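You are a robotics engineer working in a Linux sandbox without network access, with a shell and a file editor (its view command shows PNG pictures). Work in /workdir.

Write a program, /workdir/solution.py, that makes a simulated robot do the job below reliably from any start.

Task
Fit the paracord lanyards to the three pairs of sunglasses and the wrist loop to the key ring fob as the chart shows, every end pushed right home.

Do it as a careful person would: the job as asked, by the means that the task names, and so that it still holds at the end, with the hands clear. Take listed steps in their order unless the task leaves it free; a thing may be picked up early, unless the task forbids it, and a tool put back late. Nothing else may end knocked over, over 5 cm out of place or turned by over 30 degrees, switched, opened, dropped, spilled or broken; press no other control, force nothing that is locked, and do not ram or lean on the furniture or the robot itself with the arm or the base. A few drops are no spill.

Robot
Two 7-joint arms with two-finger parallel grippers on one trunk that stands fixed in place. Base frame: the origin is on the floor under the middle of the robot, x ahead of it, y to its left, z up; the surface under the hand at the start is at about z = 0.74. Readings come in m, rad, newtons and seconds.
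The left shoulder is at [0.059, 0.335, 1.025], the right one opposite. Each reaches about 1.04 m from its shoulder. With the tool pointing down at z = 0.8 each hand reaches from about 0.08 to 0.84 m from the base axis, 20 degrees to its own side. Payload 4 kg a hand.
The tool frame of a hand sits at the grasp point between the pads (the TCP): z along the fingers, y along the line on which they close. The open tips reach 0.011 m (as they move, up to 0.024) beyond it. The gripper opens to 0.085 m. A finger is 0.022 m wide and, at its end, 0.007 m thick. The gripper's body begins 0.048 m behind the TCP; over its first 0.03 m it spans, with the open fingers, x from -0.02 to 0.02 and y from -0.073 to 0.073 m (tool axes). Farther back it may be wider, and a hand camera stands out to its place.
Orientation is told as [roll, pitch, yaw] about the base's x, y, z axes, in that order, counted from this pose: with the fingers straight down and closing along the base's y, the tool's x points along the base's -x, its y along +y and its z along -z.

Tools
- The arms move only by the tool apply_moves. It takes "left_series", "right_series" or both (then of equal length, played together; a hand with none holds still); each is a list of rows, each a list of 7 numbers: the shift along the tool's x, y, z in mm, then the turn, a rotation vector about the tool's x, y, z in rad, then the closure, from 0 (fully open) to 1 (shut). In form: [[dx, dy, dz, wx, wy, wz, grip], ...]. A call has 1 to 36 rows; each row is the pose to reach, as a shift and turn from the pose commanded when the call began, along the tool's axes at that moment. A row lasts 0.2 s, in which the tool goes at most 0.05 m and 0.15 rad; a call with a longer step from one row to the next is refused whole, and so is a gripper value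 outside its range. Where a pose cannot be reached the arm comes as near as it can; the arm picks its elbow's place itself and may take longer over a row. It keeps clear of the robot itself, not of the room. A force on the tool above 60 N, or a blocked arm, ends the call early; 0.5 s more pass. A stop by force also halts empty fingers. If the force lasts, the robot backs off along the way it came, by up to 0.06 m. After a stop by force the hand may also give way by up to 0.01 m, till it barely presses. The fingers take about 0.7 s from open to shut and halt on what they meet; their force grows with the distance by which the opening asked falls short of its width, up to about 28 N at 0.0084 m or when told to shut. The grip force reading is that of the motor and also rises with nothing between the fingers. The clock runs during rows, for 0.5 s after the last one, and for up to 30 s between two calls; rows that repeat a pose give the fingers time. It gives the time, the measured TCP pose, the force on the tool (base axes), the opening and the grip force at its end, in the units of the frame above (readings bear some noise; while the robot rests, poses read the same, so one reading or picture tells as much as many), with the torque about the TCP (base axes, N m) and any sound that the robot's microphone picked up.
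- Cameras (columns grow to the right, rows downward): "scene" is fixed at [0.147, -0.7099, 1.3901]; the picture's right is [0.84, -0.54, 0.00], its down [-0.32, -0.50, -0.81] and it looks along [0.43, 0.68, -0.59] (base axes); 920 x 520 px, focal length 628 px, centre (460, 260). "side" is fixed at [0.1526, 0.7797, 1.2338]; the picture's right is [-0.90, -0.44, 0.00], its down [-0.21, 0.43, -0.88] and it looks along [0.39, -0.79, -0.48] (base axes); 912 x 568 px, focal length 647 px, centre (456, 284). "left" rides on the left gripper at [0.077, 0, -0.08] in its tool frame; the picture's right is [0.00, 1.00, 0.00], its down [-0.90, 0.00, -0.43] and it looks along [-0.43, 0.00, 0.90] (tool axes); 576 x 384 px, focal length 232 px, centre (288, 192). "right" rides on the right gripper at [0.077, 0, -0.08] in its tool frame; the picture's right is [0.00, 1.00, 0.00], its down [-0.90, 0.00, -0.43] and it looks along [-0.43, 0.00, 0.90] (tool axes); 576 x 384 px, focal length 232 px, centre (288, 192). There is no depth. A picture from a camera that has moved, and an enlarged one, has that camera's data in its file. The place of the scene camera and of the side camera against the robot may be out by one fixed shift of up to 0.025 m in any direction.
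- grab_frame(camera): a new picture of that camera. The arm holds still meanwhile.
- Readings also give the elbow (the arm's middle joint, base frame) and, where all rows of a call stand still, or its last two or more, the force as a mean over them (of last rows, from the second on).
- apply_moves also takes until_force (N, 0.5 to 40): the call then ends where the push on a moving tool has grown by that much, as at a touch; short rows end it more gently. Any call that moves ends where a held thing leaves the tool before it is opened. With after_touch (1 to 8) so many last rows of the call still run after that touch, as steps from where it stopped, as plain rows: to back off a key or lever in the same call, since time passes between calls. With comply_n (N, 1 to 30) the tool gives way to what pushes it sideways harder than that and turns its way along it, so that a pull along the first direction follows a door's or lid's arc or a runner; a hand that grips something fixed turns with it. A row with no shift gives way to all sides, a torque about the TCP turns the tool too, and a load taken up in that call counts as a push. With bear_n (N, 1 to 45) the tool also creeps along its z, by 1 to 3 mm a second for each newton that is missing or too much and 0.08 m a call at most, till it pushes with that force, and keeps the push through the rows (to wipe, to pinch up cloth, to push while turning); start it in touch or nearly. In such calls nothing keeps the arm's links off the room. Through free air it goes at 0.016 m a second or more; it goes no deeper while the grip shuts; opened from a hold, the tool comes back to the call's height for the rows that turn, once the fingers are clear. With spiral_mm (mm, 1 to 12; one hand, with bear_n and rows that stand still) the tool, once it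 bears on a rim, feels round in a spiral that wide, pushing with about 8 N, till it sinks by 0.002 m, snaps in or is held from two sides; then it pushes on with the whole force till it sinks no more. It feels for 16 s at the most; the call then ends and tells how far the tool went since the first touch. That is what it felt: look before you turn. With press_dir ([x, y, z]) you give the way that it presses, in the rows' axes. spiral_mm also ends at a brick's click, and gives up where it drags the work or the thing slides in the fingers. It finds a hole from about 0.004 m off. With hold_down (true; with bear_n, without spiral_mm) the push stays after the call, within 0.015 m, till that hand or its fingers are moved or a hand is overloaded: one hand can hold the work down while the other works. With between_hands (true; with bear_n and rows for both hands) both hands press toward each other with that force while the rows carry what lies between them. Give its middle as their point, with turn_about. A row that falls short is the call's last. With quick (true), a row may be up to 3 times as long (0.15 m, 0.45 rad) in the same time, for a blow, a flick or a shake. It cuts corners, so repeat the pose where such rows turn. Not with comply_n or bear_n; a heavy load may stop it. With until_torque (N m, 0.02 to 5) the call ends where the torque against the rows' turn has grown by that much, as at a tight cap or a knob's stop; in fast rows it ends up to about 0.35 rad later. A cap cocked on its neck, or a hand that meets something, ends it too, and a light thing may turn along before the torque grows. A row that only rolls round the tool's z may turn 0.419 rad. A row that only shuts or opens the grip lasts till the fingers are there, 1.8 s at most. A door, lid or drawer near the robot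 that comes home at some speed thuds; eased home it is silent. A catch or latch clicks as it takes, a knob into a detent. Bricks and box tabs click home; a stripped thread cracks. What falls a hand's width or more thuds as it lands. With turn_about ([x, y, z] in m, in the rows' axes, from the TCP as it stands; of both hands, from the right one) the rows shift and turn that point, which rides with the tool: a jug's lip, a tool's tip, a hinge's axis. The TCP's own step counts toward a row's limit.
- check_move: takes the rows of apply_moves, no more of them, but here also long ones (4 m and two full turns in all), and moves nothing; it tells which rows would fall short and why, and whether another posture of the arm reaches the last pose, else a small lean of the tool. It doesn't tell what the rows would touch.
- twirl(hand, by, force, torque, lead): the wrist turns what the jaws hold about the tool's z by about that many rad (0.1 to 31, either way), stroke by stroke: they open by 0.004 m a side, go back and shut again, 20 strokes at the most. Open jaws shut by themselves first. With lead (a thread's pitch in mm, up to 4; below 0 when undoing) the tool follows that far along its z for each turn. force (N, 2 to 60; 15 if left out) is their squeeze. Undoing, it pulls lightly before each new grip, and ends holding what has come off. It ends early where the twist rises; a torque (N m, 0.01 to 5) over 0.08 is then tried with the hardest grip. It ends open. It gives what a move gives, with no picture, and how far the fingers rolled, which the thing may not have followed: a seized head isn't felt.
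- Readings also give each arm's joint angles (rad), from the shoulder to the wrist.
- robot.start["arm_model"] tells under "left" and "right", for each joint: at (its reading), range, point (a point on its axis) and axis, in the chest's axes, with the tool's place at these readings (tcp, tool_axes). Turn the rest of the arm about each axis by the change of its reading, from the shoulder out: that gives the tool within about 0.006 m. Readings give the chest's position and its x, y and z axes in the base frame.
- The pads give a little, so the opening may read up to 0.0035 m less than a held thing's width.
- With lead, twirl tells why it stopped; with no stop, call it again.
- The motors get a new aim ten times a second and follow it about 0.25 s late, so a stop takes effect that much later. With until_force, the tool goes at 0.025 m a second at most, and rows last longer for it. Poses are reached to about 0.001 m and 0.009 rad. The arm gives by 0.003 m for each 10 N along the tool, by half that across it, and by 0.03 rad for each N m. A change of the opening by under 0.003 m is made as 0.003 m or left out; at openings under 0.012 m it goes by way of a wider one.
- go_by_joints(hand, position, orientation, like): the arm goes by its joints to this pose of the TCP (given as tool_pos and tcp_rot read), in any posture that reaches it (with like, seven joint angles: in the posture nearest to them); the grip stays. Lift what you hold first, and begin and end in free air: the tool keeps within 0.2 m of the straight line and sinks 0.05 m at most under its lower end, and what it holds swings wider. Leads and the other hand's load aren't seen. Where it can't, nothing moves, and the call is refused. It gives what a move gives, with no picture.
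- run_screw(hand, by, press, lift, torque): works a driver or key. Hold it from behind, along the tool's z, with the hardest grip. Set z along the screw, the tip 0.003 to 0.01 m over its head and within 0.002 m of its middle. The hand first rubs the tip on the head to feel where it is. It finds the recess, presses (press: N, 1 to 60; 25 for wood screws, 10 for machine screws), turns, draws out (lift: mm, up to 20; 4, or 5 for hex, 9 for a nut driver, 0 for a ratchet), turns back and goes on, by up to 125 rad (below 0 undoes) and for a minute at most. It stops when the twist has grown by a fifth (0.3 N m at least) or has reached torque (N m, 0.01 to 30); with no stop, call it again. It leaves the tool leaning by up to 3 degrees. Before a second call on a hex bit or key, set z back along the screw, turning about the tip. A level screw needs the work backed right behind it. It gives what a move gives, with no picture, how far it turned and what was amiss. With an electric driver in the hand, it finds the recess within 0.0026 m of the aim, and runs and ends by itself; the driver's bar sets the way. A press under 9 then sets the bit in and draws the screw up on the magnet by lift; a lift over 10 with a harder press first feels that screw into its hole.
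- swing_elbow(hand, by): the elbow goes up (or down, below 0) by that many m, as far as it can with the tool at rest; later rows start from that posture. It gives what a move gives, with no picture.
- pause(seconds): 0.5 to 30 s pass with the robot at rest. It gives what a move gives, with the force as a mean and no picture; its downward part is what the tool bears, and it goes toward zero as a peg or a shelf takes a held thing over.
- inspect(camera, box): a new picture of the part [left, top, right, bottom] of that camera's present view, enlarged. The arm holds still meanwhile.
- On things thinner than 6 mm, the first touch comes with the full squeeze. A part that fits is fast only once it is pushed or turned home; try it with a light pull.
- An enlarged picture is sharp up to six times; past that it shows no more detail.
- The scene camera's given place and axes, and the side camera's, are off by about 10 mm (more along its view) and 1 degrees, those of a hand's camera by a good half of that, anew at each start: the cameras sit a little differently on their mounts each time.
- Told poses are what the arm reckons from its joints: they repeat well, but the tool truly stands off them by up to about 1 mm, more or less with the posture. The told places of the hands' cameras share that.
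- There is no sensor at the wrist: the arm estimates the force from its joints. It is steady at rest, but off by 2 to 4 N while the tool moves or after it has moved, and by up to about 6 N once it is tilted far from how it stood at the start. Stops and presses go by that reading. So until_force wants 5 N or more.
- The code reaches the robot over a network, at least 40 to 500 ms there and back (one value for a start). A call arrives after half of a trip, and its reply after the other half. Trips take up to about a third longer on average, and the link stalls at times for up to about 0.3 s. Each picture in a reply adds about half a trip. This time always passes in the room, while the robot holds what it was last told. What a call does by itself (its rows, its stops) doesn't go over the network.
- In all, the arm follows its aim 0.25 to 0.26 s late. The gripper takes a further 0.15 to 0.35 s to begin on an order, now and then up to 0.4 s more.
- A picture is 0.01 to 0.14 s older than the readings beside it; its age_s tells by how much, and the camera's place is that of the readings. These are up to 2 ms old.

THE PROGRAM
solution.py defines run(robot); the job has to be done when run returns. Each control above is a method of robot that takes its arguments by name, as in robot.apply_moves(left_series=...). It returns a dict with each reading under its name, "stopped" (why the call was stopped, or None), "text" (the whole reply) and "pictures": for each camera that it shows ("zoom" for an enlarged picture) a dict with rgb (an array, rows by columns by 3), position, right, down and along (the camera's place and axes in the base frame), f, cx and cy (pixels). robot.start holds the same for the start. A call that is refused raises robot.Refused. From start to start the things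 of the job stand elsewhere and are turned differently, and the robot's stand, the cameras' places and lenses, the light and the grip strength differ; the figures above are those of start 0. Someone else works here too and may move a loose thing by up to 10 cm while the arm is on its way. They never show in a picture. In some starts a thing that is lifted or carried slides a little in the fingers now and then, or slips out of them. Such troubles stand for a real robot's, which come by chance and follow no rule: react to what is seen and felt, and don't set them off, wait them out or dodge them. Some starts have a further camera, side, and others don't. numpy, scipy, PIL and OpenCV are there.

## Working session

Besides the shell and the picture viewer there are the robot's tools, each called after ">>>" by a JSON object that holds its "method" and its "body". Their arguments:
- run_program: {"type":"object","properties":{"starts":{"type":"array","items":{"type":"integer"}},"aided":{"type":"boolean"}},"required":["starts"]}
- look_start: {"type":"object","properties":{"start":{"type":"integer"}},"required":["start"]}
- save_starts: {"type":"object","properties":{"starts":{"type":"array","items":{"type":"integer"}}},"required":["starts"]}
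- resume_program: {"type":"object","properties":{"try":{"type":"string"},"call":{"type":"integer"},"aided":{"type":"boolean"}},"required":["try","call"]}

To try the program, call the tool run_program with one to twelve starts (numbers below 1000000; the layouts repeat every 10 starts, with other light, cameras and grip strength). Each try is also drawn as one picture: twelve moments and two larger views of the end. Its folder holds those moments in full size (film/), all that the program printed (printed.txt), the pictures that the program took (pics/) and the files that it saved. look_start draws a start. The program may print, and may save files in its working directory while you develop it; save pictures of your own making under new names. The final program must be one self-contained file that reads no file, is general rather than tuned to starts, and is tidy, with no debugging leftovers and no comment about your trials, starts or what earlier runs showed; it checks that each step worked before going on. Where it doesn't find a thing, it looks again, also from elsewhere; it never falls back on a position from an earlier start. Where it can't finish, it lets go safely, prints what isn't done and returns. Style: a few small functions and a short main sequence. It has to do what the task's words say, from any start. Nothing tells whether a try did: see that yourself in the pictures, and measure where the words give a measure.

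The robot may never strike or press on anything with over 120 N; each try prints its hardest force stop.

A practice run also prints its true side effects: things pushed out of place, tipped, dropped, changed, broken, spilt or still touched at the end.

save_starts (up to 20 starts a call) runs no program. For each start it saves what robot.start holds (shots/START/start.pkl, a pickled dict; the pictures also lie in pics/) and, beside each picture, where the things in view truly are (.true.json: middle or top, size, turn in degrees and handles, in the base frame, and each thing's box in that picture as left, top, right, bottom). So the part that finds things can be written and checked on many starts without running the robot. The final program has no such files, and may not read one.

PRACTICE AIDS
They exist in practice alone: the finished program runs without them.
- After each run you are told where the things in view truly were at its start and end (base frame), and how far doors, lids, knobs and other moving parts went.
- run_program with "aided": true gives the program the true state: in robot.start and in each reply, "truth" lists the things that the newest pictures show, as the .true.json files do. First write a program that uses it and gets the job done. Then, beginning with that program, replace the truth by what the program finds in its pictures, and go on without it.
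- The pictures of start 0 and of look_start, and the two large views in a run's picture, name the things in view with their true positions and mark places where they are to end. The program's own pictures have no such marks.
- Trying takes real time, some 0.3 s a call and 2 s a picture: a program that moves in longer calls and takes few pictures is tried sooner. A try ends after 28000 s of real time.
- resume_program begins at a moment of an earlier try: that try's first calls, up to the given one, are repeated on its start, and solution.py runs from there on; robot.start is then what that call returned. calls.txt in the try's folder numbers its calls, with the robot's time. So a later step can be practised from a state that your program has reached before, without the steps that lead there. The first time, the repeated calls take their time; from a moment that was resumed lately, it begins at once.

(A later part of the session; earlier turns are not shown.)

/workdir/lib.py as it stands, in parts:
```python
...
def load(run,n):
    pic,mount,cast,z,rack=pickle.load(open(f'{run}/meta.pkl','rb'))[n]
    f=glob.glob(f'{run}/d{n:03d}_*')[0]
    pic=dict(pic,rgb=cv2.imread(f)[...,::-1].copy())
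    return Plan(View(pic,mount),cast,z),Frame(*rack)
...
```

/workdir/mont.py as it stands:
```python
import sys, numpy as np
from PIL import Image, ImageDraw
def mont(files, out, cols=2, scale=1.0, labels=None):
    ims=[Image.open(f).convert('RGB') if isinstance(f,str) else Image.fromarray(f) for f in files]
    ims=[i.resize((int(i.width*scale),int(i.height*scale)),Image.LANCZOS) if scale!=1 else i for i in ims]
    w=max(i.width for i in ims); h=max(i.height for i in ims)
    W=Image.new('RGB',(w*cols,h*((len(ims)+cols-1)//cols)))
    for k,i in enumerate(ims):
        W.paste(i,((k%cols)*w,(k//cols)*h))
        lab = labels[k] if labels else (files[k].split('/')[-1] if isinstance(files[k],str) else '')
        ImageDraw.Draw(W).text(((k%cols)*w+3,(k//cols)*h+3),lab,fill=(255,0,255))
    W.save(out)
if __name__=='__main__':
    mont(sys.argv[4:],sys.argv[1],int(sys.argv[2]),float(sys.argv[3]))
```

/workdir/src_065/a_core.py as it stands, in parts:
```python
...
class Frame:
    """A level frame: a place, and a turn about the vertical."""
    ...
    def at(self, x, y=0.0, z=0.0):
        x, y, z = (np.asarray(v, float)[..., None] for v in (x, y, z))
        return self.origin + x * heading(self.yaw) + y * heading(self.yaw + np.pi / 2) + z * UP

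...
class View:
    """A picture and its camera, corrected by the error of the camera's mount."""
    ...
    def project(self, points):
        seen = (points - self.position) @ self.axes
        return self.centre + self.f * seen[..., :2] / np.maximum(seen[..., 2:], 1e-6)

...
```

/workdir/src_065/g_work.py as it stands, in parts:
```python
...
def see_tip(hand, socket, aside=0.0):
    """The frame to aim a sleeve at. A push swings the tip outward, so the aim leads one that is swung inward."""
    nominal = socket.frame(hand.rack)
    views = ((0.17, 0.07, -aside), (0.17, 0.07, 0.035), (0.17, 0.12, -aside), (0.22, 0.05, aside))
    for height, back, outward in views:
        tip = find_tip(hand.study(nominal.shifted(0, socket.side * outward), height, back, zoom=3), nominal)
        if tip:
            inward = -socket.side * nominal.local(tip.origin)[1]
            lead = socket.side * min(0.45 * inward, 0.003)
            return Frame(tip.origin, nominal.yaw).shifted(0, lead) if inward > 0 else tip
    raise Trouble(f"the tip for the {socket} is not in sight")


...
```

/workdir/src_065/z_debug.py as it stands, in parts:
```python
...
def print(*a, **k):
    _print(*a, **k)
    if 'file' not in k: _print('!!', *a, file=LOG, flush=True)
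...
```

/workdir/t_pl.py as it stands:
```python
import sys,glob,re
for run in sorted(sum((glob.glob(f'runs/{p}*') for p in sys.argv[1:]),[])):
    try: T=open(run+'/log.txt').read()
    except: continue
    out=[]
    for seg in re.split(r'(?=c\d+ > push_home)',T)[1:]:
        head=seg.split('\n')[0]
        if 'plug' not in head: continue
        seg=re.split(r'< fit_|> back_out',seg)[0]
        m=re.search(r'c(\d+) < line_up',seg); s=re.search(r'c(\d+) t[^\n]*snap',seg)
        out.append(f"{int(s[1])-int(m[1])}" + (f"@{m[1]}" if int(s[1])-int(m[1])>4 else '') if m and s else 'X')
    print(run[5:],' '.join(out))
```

>>> {"method": "resume_program", "body": {"try": "064_start249", "call": 237}}

```text
start 249: the program ran to its end; ended at 402 s after 3 calls; force stops 0; side effects: orange cord l b is still touched; picture: runs/066_start249/film.png
truly, at the start (base frame, m): orange lanyard cord middle [0.603, 0.33, 0.743]; orange cord sleeve middle [0.753, 0.319, 0.746], turned -93.0 degrees; orange cord plug middle [0.454, 0.336, 0.746], turned -93.0 degrees; orange lanyard cord middle [0.624, 0.291, 0.743]; orange cord plug middle [0.475, 0.305, 0.746], turned -96.0 degrees; orange cord sleeve middle [0.773, 0.274, 0.746], turned -96.0 degrees; blue lanyard cord middle [0.667, 0.238, 0.744]; blue cord sleeve middle [0.807, 0.213, 0.746], turned -95.0 degrees; blue cord plug middle [0.531, 0.246, 0.746], turned -89.0 degrees; blue lanyard cord middle [0.61, 0.224, 0.743]; blue cord plug middle [0.462, 0.214, 0.746], turned -87.0 degrees; blue cord sleeve middle [0.759, 0.232, 0.746], turned -85.0 degrees; green lanyard cord middle [0.61, -0.382, 0.747]; green cord sleeve middle [0.697, -0.375, 0.746], turned -82.0 degrees; green cord plug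 middle [0.505, -0.363, 0.746], turned -94.0 degrees; green lanyard cord middle [0.543, -0.359, 0.743]
truly, at the end (base frame, m): orange lanyard cord middle [0.447, 0.15, 0.752]; orange cord sleeve middle [0.521, 0.172, 0.779], turned -31.0 degrees; orange cord plug middle [0.521, 0.123, 0.76], turned 91.0 degrees; orange lanyard cord middle [0.451, 0.086, 0.75]; orange cord plug middle [0.521, 0.098, 0.76], turned 91.0 degrees; orange cord sleeve middle [0.51, 0.062, 0.779], turned 169.0 degrees; blue lanyard cord middle [0.446, 0.003, 0.752]; blue cord sleeve middle [0.518, 0.021, 0.78], turned -21.0 degrees; blue cord plug middle [0.521, -0.025, 0.76], turned 91.0 degrees; blue lanyard cord middle [0.454, -0.06, 0.751]; blue cord plug middle [0.521, -0.05, 0.76], turned 91.0 degrees; blue cord sleeve middle [0.513, -0.09, 0.78], turned -91.0 degrees; green lanyard cord middle [0.61, -0.382, 0.747]; green cord sleeve middle [0.697, -0.375, 0.746], turned -82.0 degrees; green cord plug middle [0.505, -0.363, 0.746], turned -94.0 degrees; green lanyard cord middle [0.543, -0.359, 0.743]
SCAN 3.0 0 [30.6  3.3 -1.1] True
```

```bash
cd /workdir && sed -i 's/min(0.45 \* inward, 0.003)/min(0.7 * inward, 0.004)/' src/g_work.py && ./build.sh && cp src/* src_065/
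```

```text
1228 solution.py
```

>>> {"method": "run_program", "body": {"starts": [250,251,252,253,254,255,256,257,258,259]}}

```text
start 250: the program ran to its end; ended at 858 s after 471 calls; force stops 0; side effects: none; picture: runs/067_start250/film.png
truly, at the start (base frame, m): orange lanyard cord middle [0.497, 0.394, 0.743]; orange cord sleeve middle [0.648, 0.386, 0.746], turned -92.0 degrees; orange cord plug middle [0.348, 0.399, 0.746], turned -93.0 degrees; orange lanyard cord middle [0.618, 0.25, 0.744]; orange cord plug middle [0.478, 0.285, 0.746], turned -125.0 degrees; orange cord sleeve middle [0.763, 0.213, 0.746], turned -104.0 degrees; blue lanyard cord middle [0.449, 0.262, 0.747]; blue cord sleeve middle [0.554, 0.27, 0.746], turned -76.0 degrees; blue cord plug middle [0.43, 0.199, 0.746], turned 36.0 degrees; blue lanyard cord middle [0.521, 0.285, 0.743]; blue cord plug middle [0.424, 0.255, 0.746], turned -55.0 degrees; blue cord sleeve middle [0.625, 0.292, 0.746], turned -86.0 degrees; green lanyard cord middle [0.492, -0.301, 0.743]; green cord sleeve middle [0.642, -0.304, 0.746], turned -92.0 degrees; green cord plug middle [0.343, -0.296, 0.746], turned -92.0 degrees; green lanyard cord middle [0.594, -0.369, 0.743]
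truly, at the end (base frame, m): orange lanyard cord middle [0.395, 0.2, 0.751]; orange cord sleeve middle [0.466, 0.218, 0.78], turned -88.0 degrees; orange cord plug middle [0.471, 0.173, 0.76], turned 91.0 degrees; orange lanyard cord middle [0.404, 0.135, 0.751]; orange cord plug middle [0.471, 0.148, 0.76], turned 91.0 degrees; orange cord sleeve middle [0.465, 0.106, 0.78], turned 88.0 degrees; blue lanyard cord middle [0.402, -0.011, 0.75]; blue cord sleeve middle [0.461, -0.039, 0.78], turned -95.0 degrees; blue cord plug middle [0.471, 0.0, 0.76], turned 92.0 degrees; blue lanyard cord middle [0.397, 0.053, 0.752]; blue cord plug middle [0.471, 0.025, 0.76], turned 93.0 degrees; blue cord sleeve middle [0.469, 0.072, 0.779], turned -93.0 degrees; green lanyard cord middle [0.431, -0.141, 0.752]; green cord sleeve middle [0.461, -0.083, 0.78], turned -52.0 degrees; green cord plug middle [0.471, -0.121, 0.76], turned 88.0 degrees; green lanyard cord middle [0.396, -0.168, 0.752]
All ends are home.

start 251: the program ran to its end; ended at 901 s after 468 calls; force stops 0; side effects: none; picture: runs/067_start251/film.png
truly, at the start (base frame, m): orange lanyard cord middle [0.554, 0.288, 0.743]; orange cord sleeve middle [0.705, 0.282, 0.746], turned -91.0 degrees; orange cord plug middle [0.405, 0.29, 0.746], turned -91.0 degrees; orange lanyard cord middle [0.659, 0.164, 0.744]; orange cord plug middle [0.52, 0.182, 0.746], turned -103.0 degrees; orange cord sleeve middle [0.795, 0.132, 0.746], turned -96.0 degrees; blue lanyard cord middle [0.554, 0.239, 0.743]; blue cord sleeve middle [0.704, 0.25, 0.746], turned -86.0 degrees; blue cord plug middle [0.405, 0.231, 0.746], turned -86.0 degrees; blue lanyard cord middle [0.641, 0.154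, 0.743]; blue cord plug middle [0.493, 0.147, 0.746], turned -88.0 degrees; blue cord sleeve middle [0.791, 0.16, 0.746], turned -87.0 degrees; green lanyard cord middle [0.701, -0.418, 0.746]; green cord sleeve middle [0.799, -0.378, 0.746], turned -91.0 degrees; green cord plug middle [0.707, -0.406, 0.747], turned 25.0 degrees; green lanyard cord middle [0.551, -0.406, 0.743]
truly, at the end (base frame, m): orange lanyard cord middle [0.446, 0.101, 0.751]; orange cord sleeve middle [0.519, 0.121, 0.779], turned -69.0 degrees; orange cord plug middle [0.521, 0.073, 0.76], turned 91.0 degrees; orange lanyard cord middle [0.453, 0.036, 0.751]; orange cord plug middle [0.521, 0.048, 0.76], turned 93.0 degrees; orange cord sleeve middle [0.512, 0.009, 0.78], turned 83.0 degrees; blue lanyard cord middle [0.467, -0.156, 0.752]; blue cord sleeve middle [0.513, -0.141, 0.78], turned -92.0 degrees; blue cord plug middle [0.521, -0.1, 0.76], turned -88.0 degrees; blue lanyard cord middle [0.446, -0.046, 0.753]; blue cord plug middle [0.521, -0.075, 0.76], turned -122.0 degrees; blue cord sleeve middle [0.517, -0.029, 0.78], turned 88.0 degrees; green lanyard cord middle [0.448, -0.268, 0.753]; green cord sleeve middle [0.52, -0.296, 0.779], turned -86.0 degrees; green cord plug middle [0.521, -0.246, 0.76], turned -91.0 degrees; green lanyard cord middle [0.459, -0.223, 0.75]
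All ends are home.

start 252: the program ran to its end; ended at 761 s after 444 calls; force stops 0; side effects: none; picture: runs/067_start252/film.png
truly, at the start (base frame, m): orange lanyard cord middle [0.556, 0.392, 0.743]; orange cord sleeve middle [0.707, 0.383, 0.746], turned -92.0 degrees; orange cord plug middle [0.407, 0.395, 0.746], turned -92.0 degrees; orange lanyard cord middle [0.633, 0.244, 0.743]; orange cord plug middle [0.484, 0.246, 0.746], turned -91.0 degrees; orange cord sleeve middle [0.784, 0.241, 0.746], turned -91.0 degrees; blue lanyard cord middle [0.555, 0.335, 0.743]; blue cord sleeve middle [0.704, 0.313, 0.746], turned -99.0 degrees; blue cord plug middle [0.408, 0.359, 0.746], turned -99.0 degrees; blue lanyard cord middle [0.623, 0.275, 0.743]; blue cord plug middle [0.474, 0.274, 0.746], turned -90.0 degrees; blue cord sleeve middle [0.773, 0.275, 0.746], turned -90.0 degrees; green lanyard cord middle [0.599, -0.287, 0.743]; green cord sleeve middle [0.75, -0.294, 0.746], turned -93.0 degrees; green cord plug middle [0.45, -0.279, 0.746], turned -93.0 degrees; green lanyard cord middle [0.541, -0.315, 0.743]
truly, at the end (base frame, m): orange lanyard cord middle [0.447, 0.203, 0.751]; orange cord sleeve middle [0.519, 0.221, 0.779], turned 82.0 degrees; orange cord plug middle [0.521, 0.173, 0.76], turned 91.0 degrees; orange lanyard cord middle [0.453, 0.138, 0.75]; orange cord plug middle [0.521, 0.148, 0.76], turned 92.0 degrees; orange cord sleeve middle [0.511, 0.11, 0.78], turned -101.0 degrees; blue lanyard cord middle [0.446, 0.051, 0.752]; blue cord sleeve middle [0.519, 0.073, 0.779], turned -90.0 degrees; blue cord plug middle [0.521, 0.025, 0.76], turned 91.0 degrees; blue lanyard cord middle [0.455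, -0.01, 0.751]; blue cord plug middle [0.521, 0.0, 0.76], turned 91.0 degrees; blue cord sleeve middle [0.511, -0.039, 0.78], turned 85.0 degrees; green lanyard cord middle [0.45, -0.098, 0.751]; green cord sleeve middle [0.51, -0.084, 0.78], turned -84.0 degrees; green cord plug middle [0.521, -0.121, 0.76], turned 89.0 degrees; green lanyard cord middle [0.447, -0.177, 0.752]
All ends are home.

start 253: the program ran to its end; ended at 970 s after 478 calls; force stops 0; side effects: none; picture: runs/067_start253/film.png
truly, at the start (base frame, m): orange lanyard cord middle [0.601, 0.336, 0.743]; orange cord sleeve middle [0.749, 0.344, 0.746], turned -95.0 degrees; orange cord plug middle [0.453, 0.329, 0.746], turned -86.0 degrees; orange lanyard cord middle [0.502, 0.382, 0.743]; orange cord plug middle [0.353, 0.384, 0.746], turned -91.0 degrees; orange cord sleeve middle [0.652, 0.379, 0.746], turned -90.0 degrees; blue lanyard cord middle [0.536, 0.358, 0.744]; blue cord sleeve middle [0.658, 0.403, 0.749], turned 4.0 degrees; blue cord plug middle [0.389, 0.349, 0.746], turned -78.0 degrees; blue lanyard cord middle [0.538, 0.291, 0.743]; blue cord plug middle [0.389, 0.292, 0.746], turned -90.0 degrees; blue cord sleeve middle [0.688, 0.289, 0.746], turned -90.0 degrees; green lanyard cord middle [0.515, -0.248, 0.743]; green cord sleeve middle [0.665, -0.257, 0.746], turned -94.0 degrees; green cord plug middle [0.366, -0.237, 0.746], turned -94.0 degrees; green lanyard cord middle [0.641, -0.292, 0.743]
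truly, at the end (base frame, m): orange lanyard cord middle [0.398, 0.254, 0.751]; orange cord sleeve middle [0.471, 0.276, 0.779], turned 23.0 degrees; orange cord plug middle [0.471, 0.223, 0.76], turned 91.0 degrees; orange lanyard cord middle [0.391, 0.178, 0.752]; orange cord plug middle [0.471, 0.198, 0.76], turned 91.0 degrees; orange cord sleeve middle [0.456, 0.165, 0.78], turned -98.0 degrees; blue lanyard cord middle [0.397, 0.104, 0.752]; blue cord sleeve middle [0.469, 0.123, 0.779], turned -122.0 degrees; blue cord plug middle [0.471, 0.075, 0.76], turned 90.0 degrees; blue lanyard cord middle [0.403, 0.041, 0.751]; blue cord plug middle [0.47, 0.05, 0.76], turned 90.0 degrees; blue cord sleeve middle [0.461, 0.012, 0.78], turned 119.0 degrees; green lanyard cord middle [0.404, -0.067, 0.751]; green cord sleeve middle [0.46, -0.035, 0.78], turned 13.0 degrees; green cord plug middle [0.471, -0.072, 0.76], turned 89.0 degrees; green lanyard cord middle [0.397, -0.124, 0.753]
All ends are home.

start 254: the program ran to its end; ended at 884 s after 535 calls; force stops 0; side effects: none; picture: runs/067_start254/film.png
truly, at the start (base frame, m): orange lanyard cord middle [0.493, 0.44, 0.744]; orange cord sleeve middle [0.606, 0.458, 0.746], turned 156.0 degrees; orange cord plug middle [0.403, 0.444, 0.746], turned 163.0 degrees; orange lanyard cord middle [0.439, 0.434, 0.744]; orange cord plug middle [0.393, 0.414, 0.746], turned 3.0 degrees; orange cord sleeve middle [0.454, 0.327, 0.746], turned -145.0 degrees; blue lanyard cord middle [0.593, 0.395, 0.743]; blue cord sleeve middle [0.722, 0.448, 0.746], turned -74.0 degrees; blue cord plug middle [0.458, 0.352, 0.746], turned -65.0 degrees; blue lanyard cord middle [0.527, 0.294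, 0.743]; blue cord plug middle [0.378, 0.292, 0.746], turned -90.0 degrees; blue cord sleeve middle [0.678, 0.294, 0.746], turned -90.0 degrees; green lanyard cord middle [0.45, -0.228, 0.743]; green cord sleeve middle [0.598, -0.256, 0.746], turned -101.0 degrees; green cord plug middle [0.304, -0.199, 0.746], turned -101.0 degrees; green lanyard cord middle [0.523, -0.299, 0.743]
truly, at the end (base frame, m): orange lanyard cord middle [0.347, 0.247, 0.752]; orange cord sleeve middle [0.42, 0.272, 0.779], turned 86.0 degrees; orange cord plug middle [0.421, 0.223, 0.76], turned 91.0 degrees; orange lanyard cord middle [0.352, 0.176, 0.752]; orange cord plug middle [0.421, 0.198, 0.76], turned 91.0 degrees; orange cord sleeve middle [0.41, 0.161, 0.78], turned 118.0 degrees; blue lanyard cord middle [0.346, 0.104, 0.752]; blue cord sleeve middle [0.419, 0.123, 0.779], turned -93.0 degrees; blue cord plug middle [0.421, 0.075, 0.76], turned 91.0 degrees; blue lanyard cord middle [0.352, 0.041, 0.751]; blue cord plug middle [0.421, 0.05, 0.76], turned 91.0 degrees; blue cord sleeve middle [0.411, 0.011, 0.78], turned -93.0 degrees; green lanyard cord middle [0.367, -0.085, 0.751]; green cord sleeve middle [0.412, -0.033, 0.78], turned 90.0 degrees; green cord plug middle [0.421, -0.071, 0.76], turned 88.0 degrees; green lanyard cord middle [0.35, -0.136, 0.753]
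right hand: the left yellow plug has slid in the fingers
All ends are home.

start 255: the program ran to its end; ended at 884 s after 499 calls; force stops 0; side effects: none; picture: runs/067_start255/film.png
truly, at the start (base frame, m): orange lanyard cord middle [0.685, 0.345, 0.743]; orange cord sleeve middle [0.836, 0.35, 0.746], turned -87.0 degrees; orange cord plug middle [0.537, 0.335, 0.746], turned -87.0 degrees; orange lanyard cord middle [0.768, 0.278, 0.743]; orange cord plug middle [0.621, 0.303, 0.746], turned -100.0 degrees; orange cord sleeve middle [0.916, 0.25, 0.746], turned -100.0 degrees; blue lanyard cord middle [0.699, 0.242, 0.743]; blue cord sleeve middle [0.85, 0.243, 0.746], turned -90.0 degrees; blue cord plug middle [0.55, 0.244, 0.746], turned -90.0 degrees; blue lanyard cord middle [0.672, 0.202, 0.743]; blue cord plug middle [0.524, 0.213, 0.746], turned -94.0 degrees; blue cord sleeve middle [0.822, 0.19, 0.746], turned -94.0 degrees; green lanyard cord middle [0.84, -0.351, 0.744]; green cord sleeve middle [0.883, -0.44, 0.746], turned -107.0 degrees; green cord plug middle [0.932, -0.297, 0.746], turned 84.0 degrees; green lanyard cord middle [0.691, -0.366, 0.743]
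truly, at the end (base frame, m): orange lanyard cord middle [0.547, 0.151, 0.753]; orange cord sleeve middle [0.62, 0.173, 0.779], turned -22.0 degrees; orange cord plug middle [0.621, 0.123, 0.76], turned 91.0 degrees; orange lanyard cord middle [0.553, 0.09, 0.75]; orange cord plug middle [0.621, 0.098, 0.76], turned 93.0 degrees; orange cord sleeve middle [0.609, 0.062, 0.78], turned 98.0 degrees; blue lanyard cord middle [0.545, 0.003, 0.752]; blue cord sleeve middle [0.617, 0.02, 0.78], turned 81.0 degrees; blue cord plug middle [0.621, -0.025, 0.76], turned 91.0 degrees; blue lanyard cord middle [0.555, -0.062, 0.751]; blue cord plug middle [0.621, -0.05, 0.76], turned 93.0 degrees; blue cord sleeve middle [0.614, -0.092, 0.78], turned -95.0 degrees; green lanyard cord middle [0.571, -0.252, 0.751]; green cord sleeve middle [0.62, -0.249, 0.779], turned -83.0 degrees; green cord plug middle [0.621, -0.196, 0.76], turned 63.0 degrees; green lanyard cord middle [0.572, -0.188, 0.751]
All ends are home.

start 256: the program ran to its end; ended at 846 s after 508 calls; force stops 0; side effects: none; picture: runs/067_start256/film.png
truly, at the start (base frame, m): orange lanyard cord middle [0.736, 0.337, 0.743]; orange cord sleeve middle [0.887, 0.333, 0.746], turned -91.0 degrees; orange cord plug middle [0.587, 0.337, 0.746], turned -91.0 degrees; orange lanyard cord middle [0.665, 0.404, 0.743]; orange cord plug middle [0.516, 0.402, 0.746], turned -90.0 degrees; orange cord sleeve middle [0.815, 0.404, 0.746], turned -90.0 degrees; blue lanyard cord middle [0.612, 0.379, 0.743]; blue cord sleeve middle [0.762, 0.365, 0.746], turned -96.0 degrees; blue cord plug middle [0.464, 0.395, 0.746], turned -96.0 degrees; blue lanyard cord middle [0.67, 0.311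, 0.743]; blue cord plug middle [0.521, 0.315, 0.746], turned -92.0 degrees; blue cord sleeve middle [0.82, 0.305, 0.746], turned -92.0 degrees; green lanyard cord middle [0.657, -0.299, 0.743]; green cord sleeve middle [0.797, -0.352, 0.746], turned -111.0 degrees; green cord plug middle [0.518, -0.245, 0.746], turned -111.0 degrees; green lanyard cord middle [0.676, -0.301, 0.743]
truly, at the end (base frame, m): orange lanyard cord middle [0.504, 0.19, 0.751]; orange cord sleeve middle [0.56, 0.161, 0.78], turned -95.0 degrees; orange cord plug middle [0.571, 0.198, 0.76], turned 92.0 degrees; orange lanyard cord middle [0.499, 0.235, 0.753]; orange cord plug middle [0.571, 0.223, 0.76], turned 91.0 degrees; orange cord sleeve middle [0.57, 0.272, 0.779], turned -93.0 degrees; blue lanyard cord middle [0.496, 0.103, 0.752]; blue cord sleeve middle [0.568, 0.122, 0.78], turned -76.0 degrees; blue cord plug middle [0.571, 0.075, 0.76], turned 91.0 degrees; blue lanyard cord middle [0.504, 0.04, 0.751]; blue cord plug middle [0.571, 0.05, 0.76], turned 92.0 degrees; blue cord sleeve middle [0.562, 0.01, 0.78], turned -98.0 degrees; green lanyard cord middle [0.495, -0.051, 0.751]; green cord sleeve middle [0.562, -0.033, 0.78], turned -95.0 degrees; green cord plug middle [0.571, -0.071, 0.76], turned 89.0 degrees; green lanyard cord middle [0.496, -0.121, 0.753]
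right hand: the left green plug has slid in the fingers
All ends are home.

start 257: the program ran to its end; ended at 993 s after 581 calls; force stops 0; side effects: none; picture: runs/067_start257/film.png
truly, at the start (base frame, m): orange lanyard cord middle [0.682, 0.334, 0.743]; orange cord sleeve middle [0.833, 0.334, 0.746], turned -89.0 degrees; orange cord plug middle [0.533, 0.329, 0.746], turned -89.0 degrees; orange lanyard cord middle [0.717, 0.269, 0.743]; orange cord plug middle [0.568, 0.27, 0.746], turned -91.0 degrees; orange cord sleeve middle [0.867, 0.266, 0.746], turned -91.0 degrees; blue lanyard cord middle [0.668, 0.249, 0.743]; blue cord sleeve middle [0.818, 0.25, 0.746], turned -90.0 degrees; blue cord plug middle [0.519, 0.25, 0.746], turned -90.0 degrees; blue lanyard cord middle [0.682, 0.204, 0.743]; blue cord plug middle [0.533, 0.208, 0.746], turned -92.0 degrees; blue cord sleeve middle [0.833, 0.198, 0.746], turned -92.0 degrees; green lanyard cord middle [0.707, -0.33, 0.743]; green cord sleeve middle [0.858, -0.332, 0.746], turned -91.0 degrees; green cord plug middle [0.558, -0.327, 0.746], turned -91.0 degrees; green lanyard cord middle [0.641, -0.428, 0.743]
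truly, at the end (base frame, m): orange lanyard cord middle [0.547, 0.146, 0.751]; orange cord sleeve middle [0.618, 0.17, 0.78], turned 86.0 degrees; orange cord plug middle [0.621, 0.123, 0.76], turned 91.0 degrees; orange lanyard cord middle [0.551, 0.076, 0.751]; orange cord plug middle [0.621, 0.098, 0.76], turned 92.0 degrees; orange cord sleeve middle [0.612, 0.059, 0.78], turned -94.0 degrees; blue lanyard cord middle [0.545, 0.003, 0.752]; blue cord sleeve middle [0.617, 0.02, 0.78], turned 80.0 degrees; blue cord plug middle [0.621, -0.025, 0.76], turned 91.0 degrees; blue lanyard cord middle [0.555, -0.061, 0.751]; blue cord plug middle [0.621, -0.05, 0.76], turned 93.0 degrees; blue cord sleeve middle [0.614, -0.092, 0.78], turned 97.0 degrees; green lanyard cord middle [0.552, -0.171, 0.751]; green cord sleeve middle [0.61, -0.135, 0.78], turned 89.0 degrees; green cord plug middle [0.621, -0.171, 0.76], turned 88.0 degrees; green lanyard cord middle [0.549, -0.228, 0.753]
right hand: the left green plug has slid in the fingers
right hand: the end is not between the fingers
right hand: the left yellow plug has slid in the fingers
All ends are home.

start 258: the program ran to its end; ended at 749 s after 440 calls; force stops 0; side effects: none; picture: runs/067_start258/film.png
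truly, at the start (base frame, m): orange lanyard cord middle [0.692, 0.412, 0.748]; orange cord sleeve middle [0.794, 0.306, 0.749], turned 22.0 degrees; orange cord plug middle [0.566, 0.485, 0.746], turned -100.0 degrees; orange lanyard cord middle [0.773, 0.461, 0.743]; orange cord plug middle [0.627, 0.449, 0.746], turned -85.0 degrees; orange cord sleeve middle [0.918, 0.482, 0.746], turned -84.0 degrees; blue lanyard cord middle [0.645, 0.422, 0.743]; blue cord sleeve middle [0.795, 0.412, 0.746], turned -94.0 degrees; blue cord plug middle [0.497, 0.434, 0.746], turned -94.0 degrees; blue lanyard cord middle [0.73, 0.376, 0.743]; blue cord plug middle [0.581, 0.377, 0.746], turned -91.0 degrees; blue cord sleeve middle [0.881, 0.374, 0.746], turned -91.0 degrees; green lanyard cord middle [0.678, -0.19, 0.743]; green cord sleeve middle [0.829, -0.196, 0.746], turned -92.0 degrees; green cord plug middle [0.53, -0.183, 0.746], turned -92.0 degrees; green lanyard cord middle [0.708, -0.266, 0.744]
truly, at the end (base frame, m): orange lanyard cord middle [0.555, 0.242, 0.751]; orange cord sleeve middle [0.61, 0.211, 0.78], turned -100.0 degrees; orange cord plug middle [0.621, 0.248, 0.76], turned 91.0 degrees; orange lanyard cord middle [0.548, 0.297, 0.752]; orange cord plug middle [0.621, 0.273, 0.76], turned 91.0 degrees; orange cord sleeve middle [0.62, 0.322, 0.779], turned -42.0 degrees; blue lanyard cord middle [0.546, 0.153, 0.752]; blue cord sleeve middle [0.619, 0.172, 0.779], turned -87.0 degrees; blue cord plug middle [0.621, 0.125, 0.76], turned 91.0 degrees; blue lanyard cord middle [0.553, 0.091, 0.751]; blue cord plug middle [0.621, 0.1, 0.76], turned 91.0 degrees; blue cord sleeve middle [0.611, 0.061, 0.78], turned 96.0 degrees; green lanyard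 cord middle [0.551, 0.001, 0.751]; green cord sleeve middle [0.612, 0.018, 0.78], turned -85.0 degrees; green cord plug middle [0.621, -0.022, 0.76], turned 88.0 degrees; green lanyard cord middle [0.546, -0.072, 0.752]
All ends are home.

start 259: the program ran to its end; ended at 840 s after 451 calls; force stops 0; side effects: none; picture: runs/067_start259/film.png
truly, at the start (base frame, m): orange lanyard cord middle [0.603, 0.33, 0.743]; orange cord sleeve middle [0.753, 0.319, 0.746], turned -93.0 degrees; orange cord plug middle [0.454, 0.336, 0.746], turned -93.0 degrees; orange lanyard cord middle [0.624, 0.291, 0.743]; orange cord plug middle [0.475, 0.305, 0.746], turned -96.0 degrees; orange cord sleeve middle [0.773, 0.274, 0.746], turned -96.0 degrees; blue lanyard cord middle [0.667, 0.238, 0.744]; blue cord sleeve middle [0.807, 0.213, 0.746], turned -95.0 degrees; blue cord plug middle [0.531, 0.246, 0.746], turned -89.0 degrees; blue lanyard cord middle [0.61, 0.224, 0.743]; blue cord plug middle [0.462, 0.214, 0.746], turned -87.0 degrees; blue cord sleeve middle [0.759, 0.232, 0.746], turned -85.0 degrees; green lanyard cord middle [0.61, -0.382, 0.747]; green cord sleeve middle [0.697, -0.375, 0.746], turned -82.0 degrees; green cord plug middle [0.505, -0.363, 0.746], turned -94.0 degrees; green lanyard cord middle [0.543, -0.359, 0.743]
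truly, at the end (base frame, m): orange lanyard cord middle [0.446, 0.15, 0.752]; orange cord sleeve middle [0.519, 0.171, 0.779], turned -88.0 degrees; orange cord plug middle [0.521, 0.123, 0.76], turned 91.0 degrees; orange lanyard cord middle [0.453, 0.086, 0.751]; orange cord plug middle [0.521, 0.098, 0.76], turned 91.0 degrees; orange cord sleeve middle [0.511, 0.06, 0.78], turned -95.0 degrees; blue lanyard cord middle [0.445, 0.003, 0.752]; blue cord sleeve middle [0.518, 0.021, 0.78], turned -75.0 degrees; blue cord plug middle [0.521, -0.025, 0.76], turned 91.0 degrees; blue lanyard cord middle [0.454, -0.061, 0.751]; blue cord plug middle [0.521, -0.05, 0.76], turned 92.0 degrees; blue cord sleeve middle [0.513, -0.09, 0.78], turned -156.0 degrees; green lanyard cord middle [0.448, -0.235, 0.752]; green cord sleeve middle [0.52, -0.246, 0.779], turned 95.0 degrees; green cord plug middle [0.521, -0.197, 0.76], turned 89.0 degrees; green lanyard cord middle [0.459, -0.168, 0.751]
All ends are home.
```

```bash
cd /workdir && python3 t_sl2.py 067 | awk '/False/ || NF==4'; python3 t_pl.py 067 | tail -8; python3 mont.py v/m.png 2 0.62 runs/067_start25?/end.jpg
```

```text
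 -2.1 067_start255 c415 right green -11.8 0 [ 0.9  1.2] 19.4 [26.9 -0.6 -0.4] False
 -2.0 067_start255 c234 left orange -13.5 0 [-0.3 -0.3] 20.0 [26.1 -0.4 -0.8] False
 -1.7 067_start253 c233 left orange -13.4 0 [-0.6 -0.8] 19.6 [28.0  0.1 -0.7] False
-20 -5 0 0
-5 -4 0 0
-4 -3 1 1
-3 -2 10 9
-2 0 33 31
0 3 16 16
3 30 0 0
067_start252 4 4 4 4 4 4 4 4
067_start253 4 4 4 4 4 4 4 4
067_start254 4 4 4 4 4 4 X 4 4
067_start255 4 4 4 4 4 4 4 4
067_start256 4 4 4 4 X 4 8@396 4 4
067_start257 4 4 4 4 X 4 4 X 4 4
067_start258 4 4 4 4 4 4 4 4
067_start259 4 4 4 4 4 4 4 4
```

View /workdir/v/m.png

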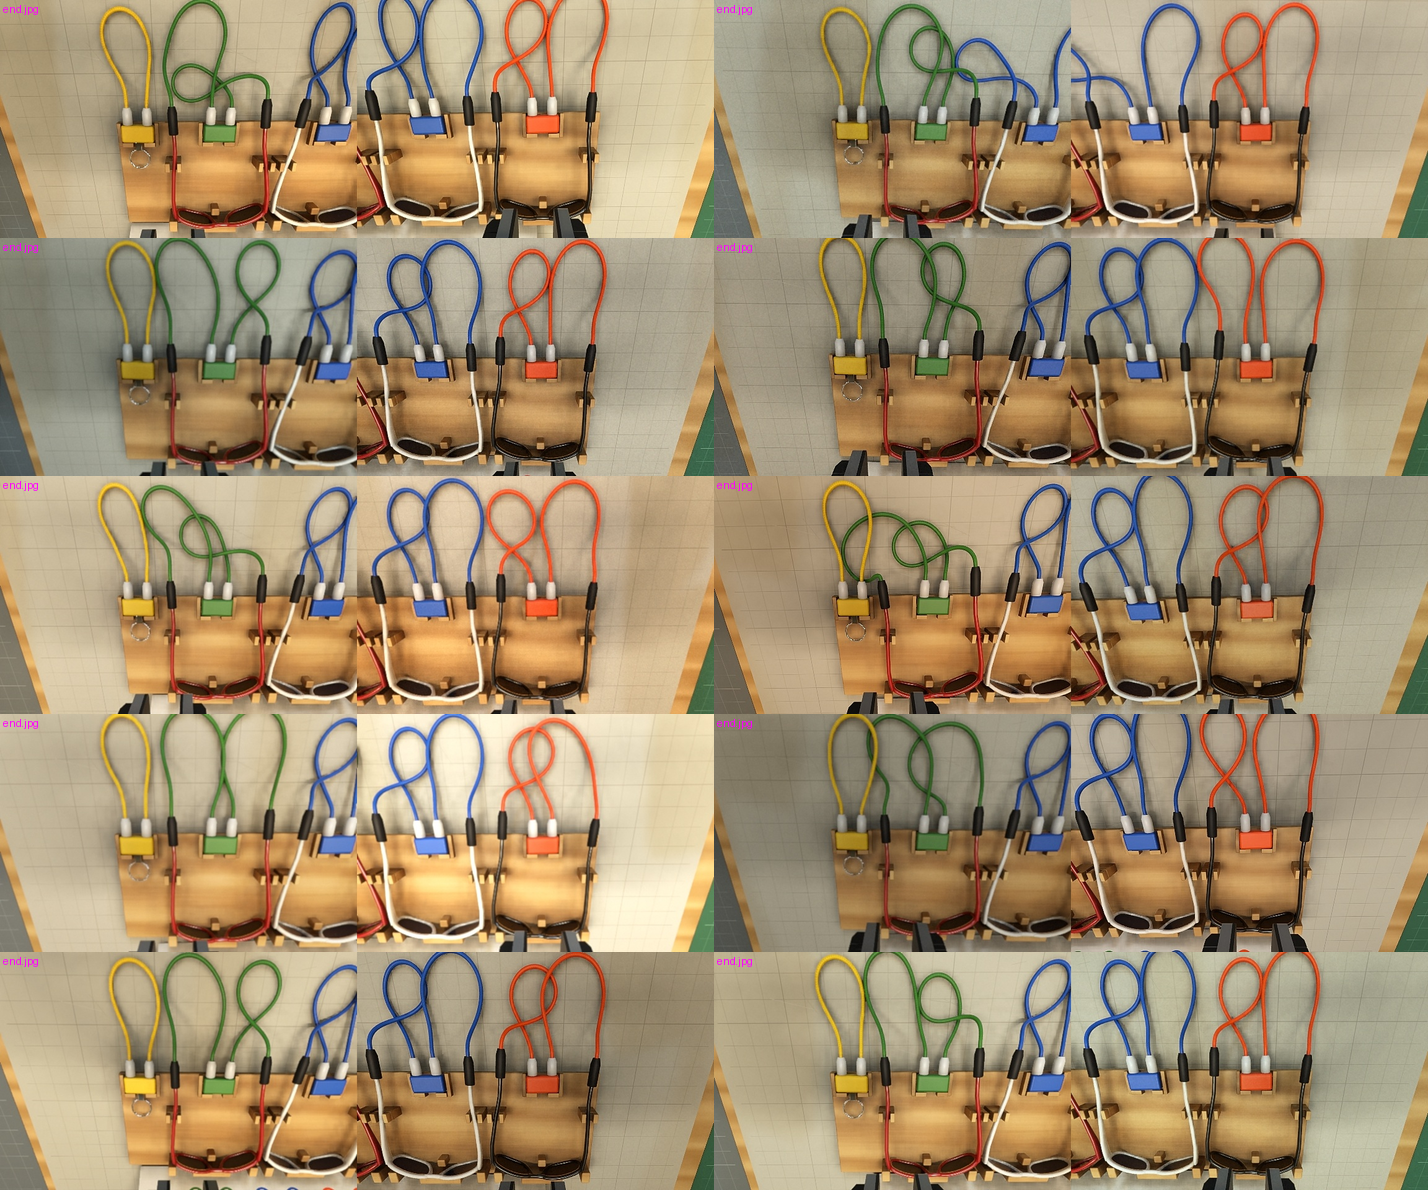

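```bash
cd /workdir && ls shots | head -30 | tr '\n' ' '; ls shots/$(ls shots | head -1)/pics; python3 - <<'EOF'
import json,glob
f=sorted(glob.glob('shots/*/pics/*scene*.true.json'))[0]
d=json.load(open(f)); print(type(d)); 
for t in (d if isinstance(d,list) else d.get('things',d)): print(t.get('name') if isinstance(t,dict) else t, end='; ')
EOF
```

```text
0 1 10 100 101 102 103 104 105 106 107 108 109 11 110 111 112 113 114 115 116 117 118 119 12 120 121 122 123 124 000_left.json
000_left.png
000_left.true.json
000_right.json
000_right.png
000_right.true.json
000_scene.json
000_scene.png
000_scene.true.json
000_side.json
000_side.png
000_side.true.json
<class 'dict'>
orange lanyard cord; orange cord sleeve; orange cord plug; orange lanyard cord; orange cord plug; orange cord sleeve; blue lanyard cord; blue cord sleeve; blue cord plug; blue lanyard cord; blue cord plug; blue cord sleeve; green lanyard cord; green cord sleeve; green cord plug; green lanyard cord; 
```

```bash
cd /workdir && python3 - <<'EOF'
import cv2,numpy as np,glob,pickle
from lib import *
ims=[]
for s in range(250,260):
    run=f'runs/067_start{s}'
    M=pickle.load(open(run+'/meta.pkl','rb')); rack=M[max(M)][4]; rack=Frame(rack[0],rack[1])
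    best=None
    st=pickle.load(open(f'shots/{s-150}/start.pkl','rb'))
    v=View(st['pictures']['scene'],np.zeros(6))
    ys=np.linspace(0.27,-0.33,480); zs=np.linspace(0.26,0.0,208)
    pts=rack.at(0.2+0*zs[:,None]+0*ys[None],ys[None]+0*zs[:,None],zs[:,None]+0*ys[None])
    px=v.project(pts).astype(np.float32)
    ims.append(cv2.remap(v.rgb,px,None,cv2.INTER_CUBIC))
while len(ims)%3: ims.append(ims[0]*0)
cv2.imwrite('v/m.png',np.vstack([np.hstack(ims[k:k+3]) for k in range(0,len(ims),3)])[...,::-1])
EOF
```

```text
(no output)
```

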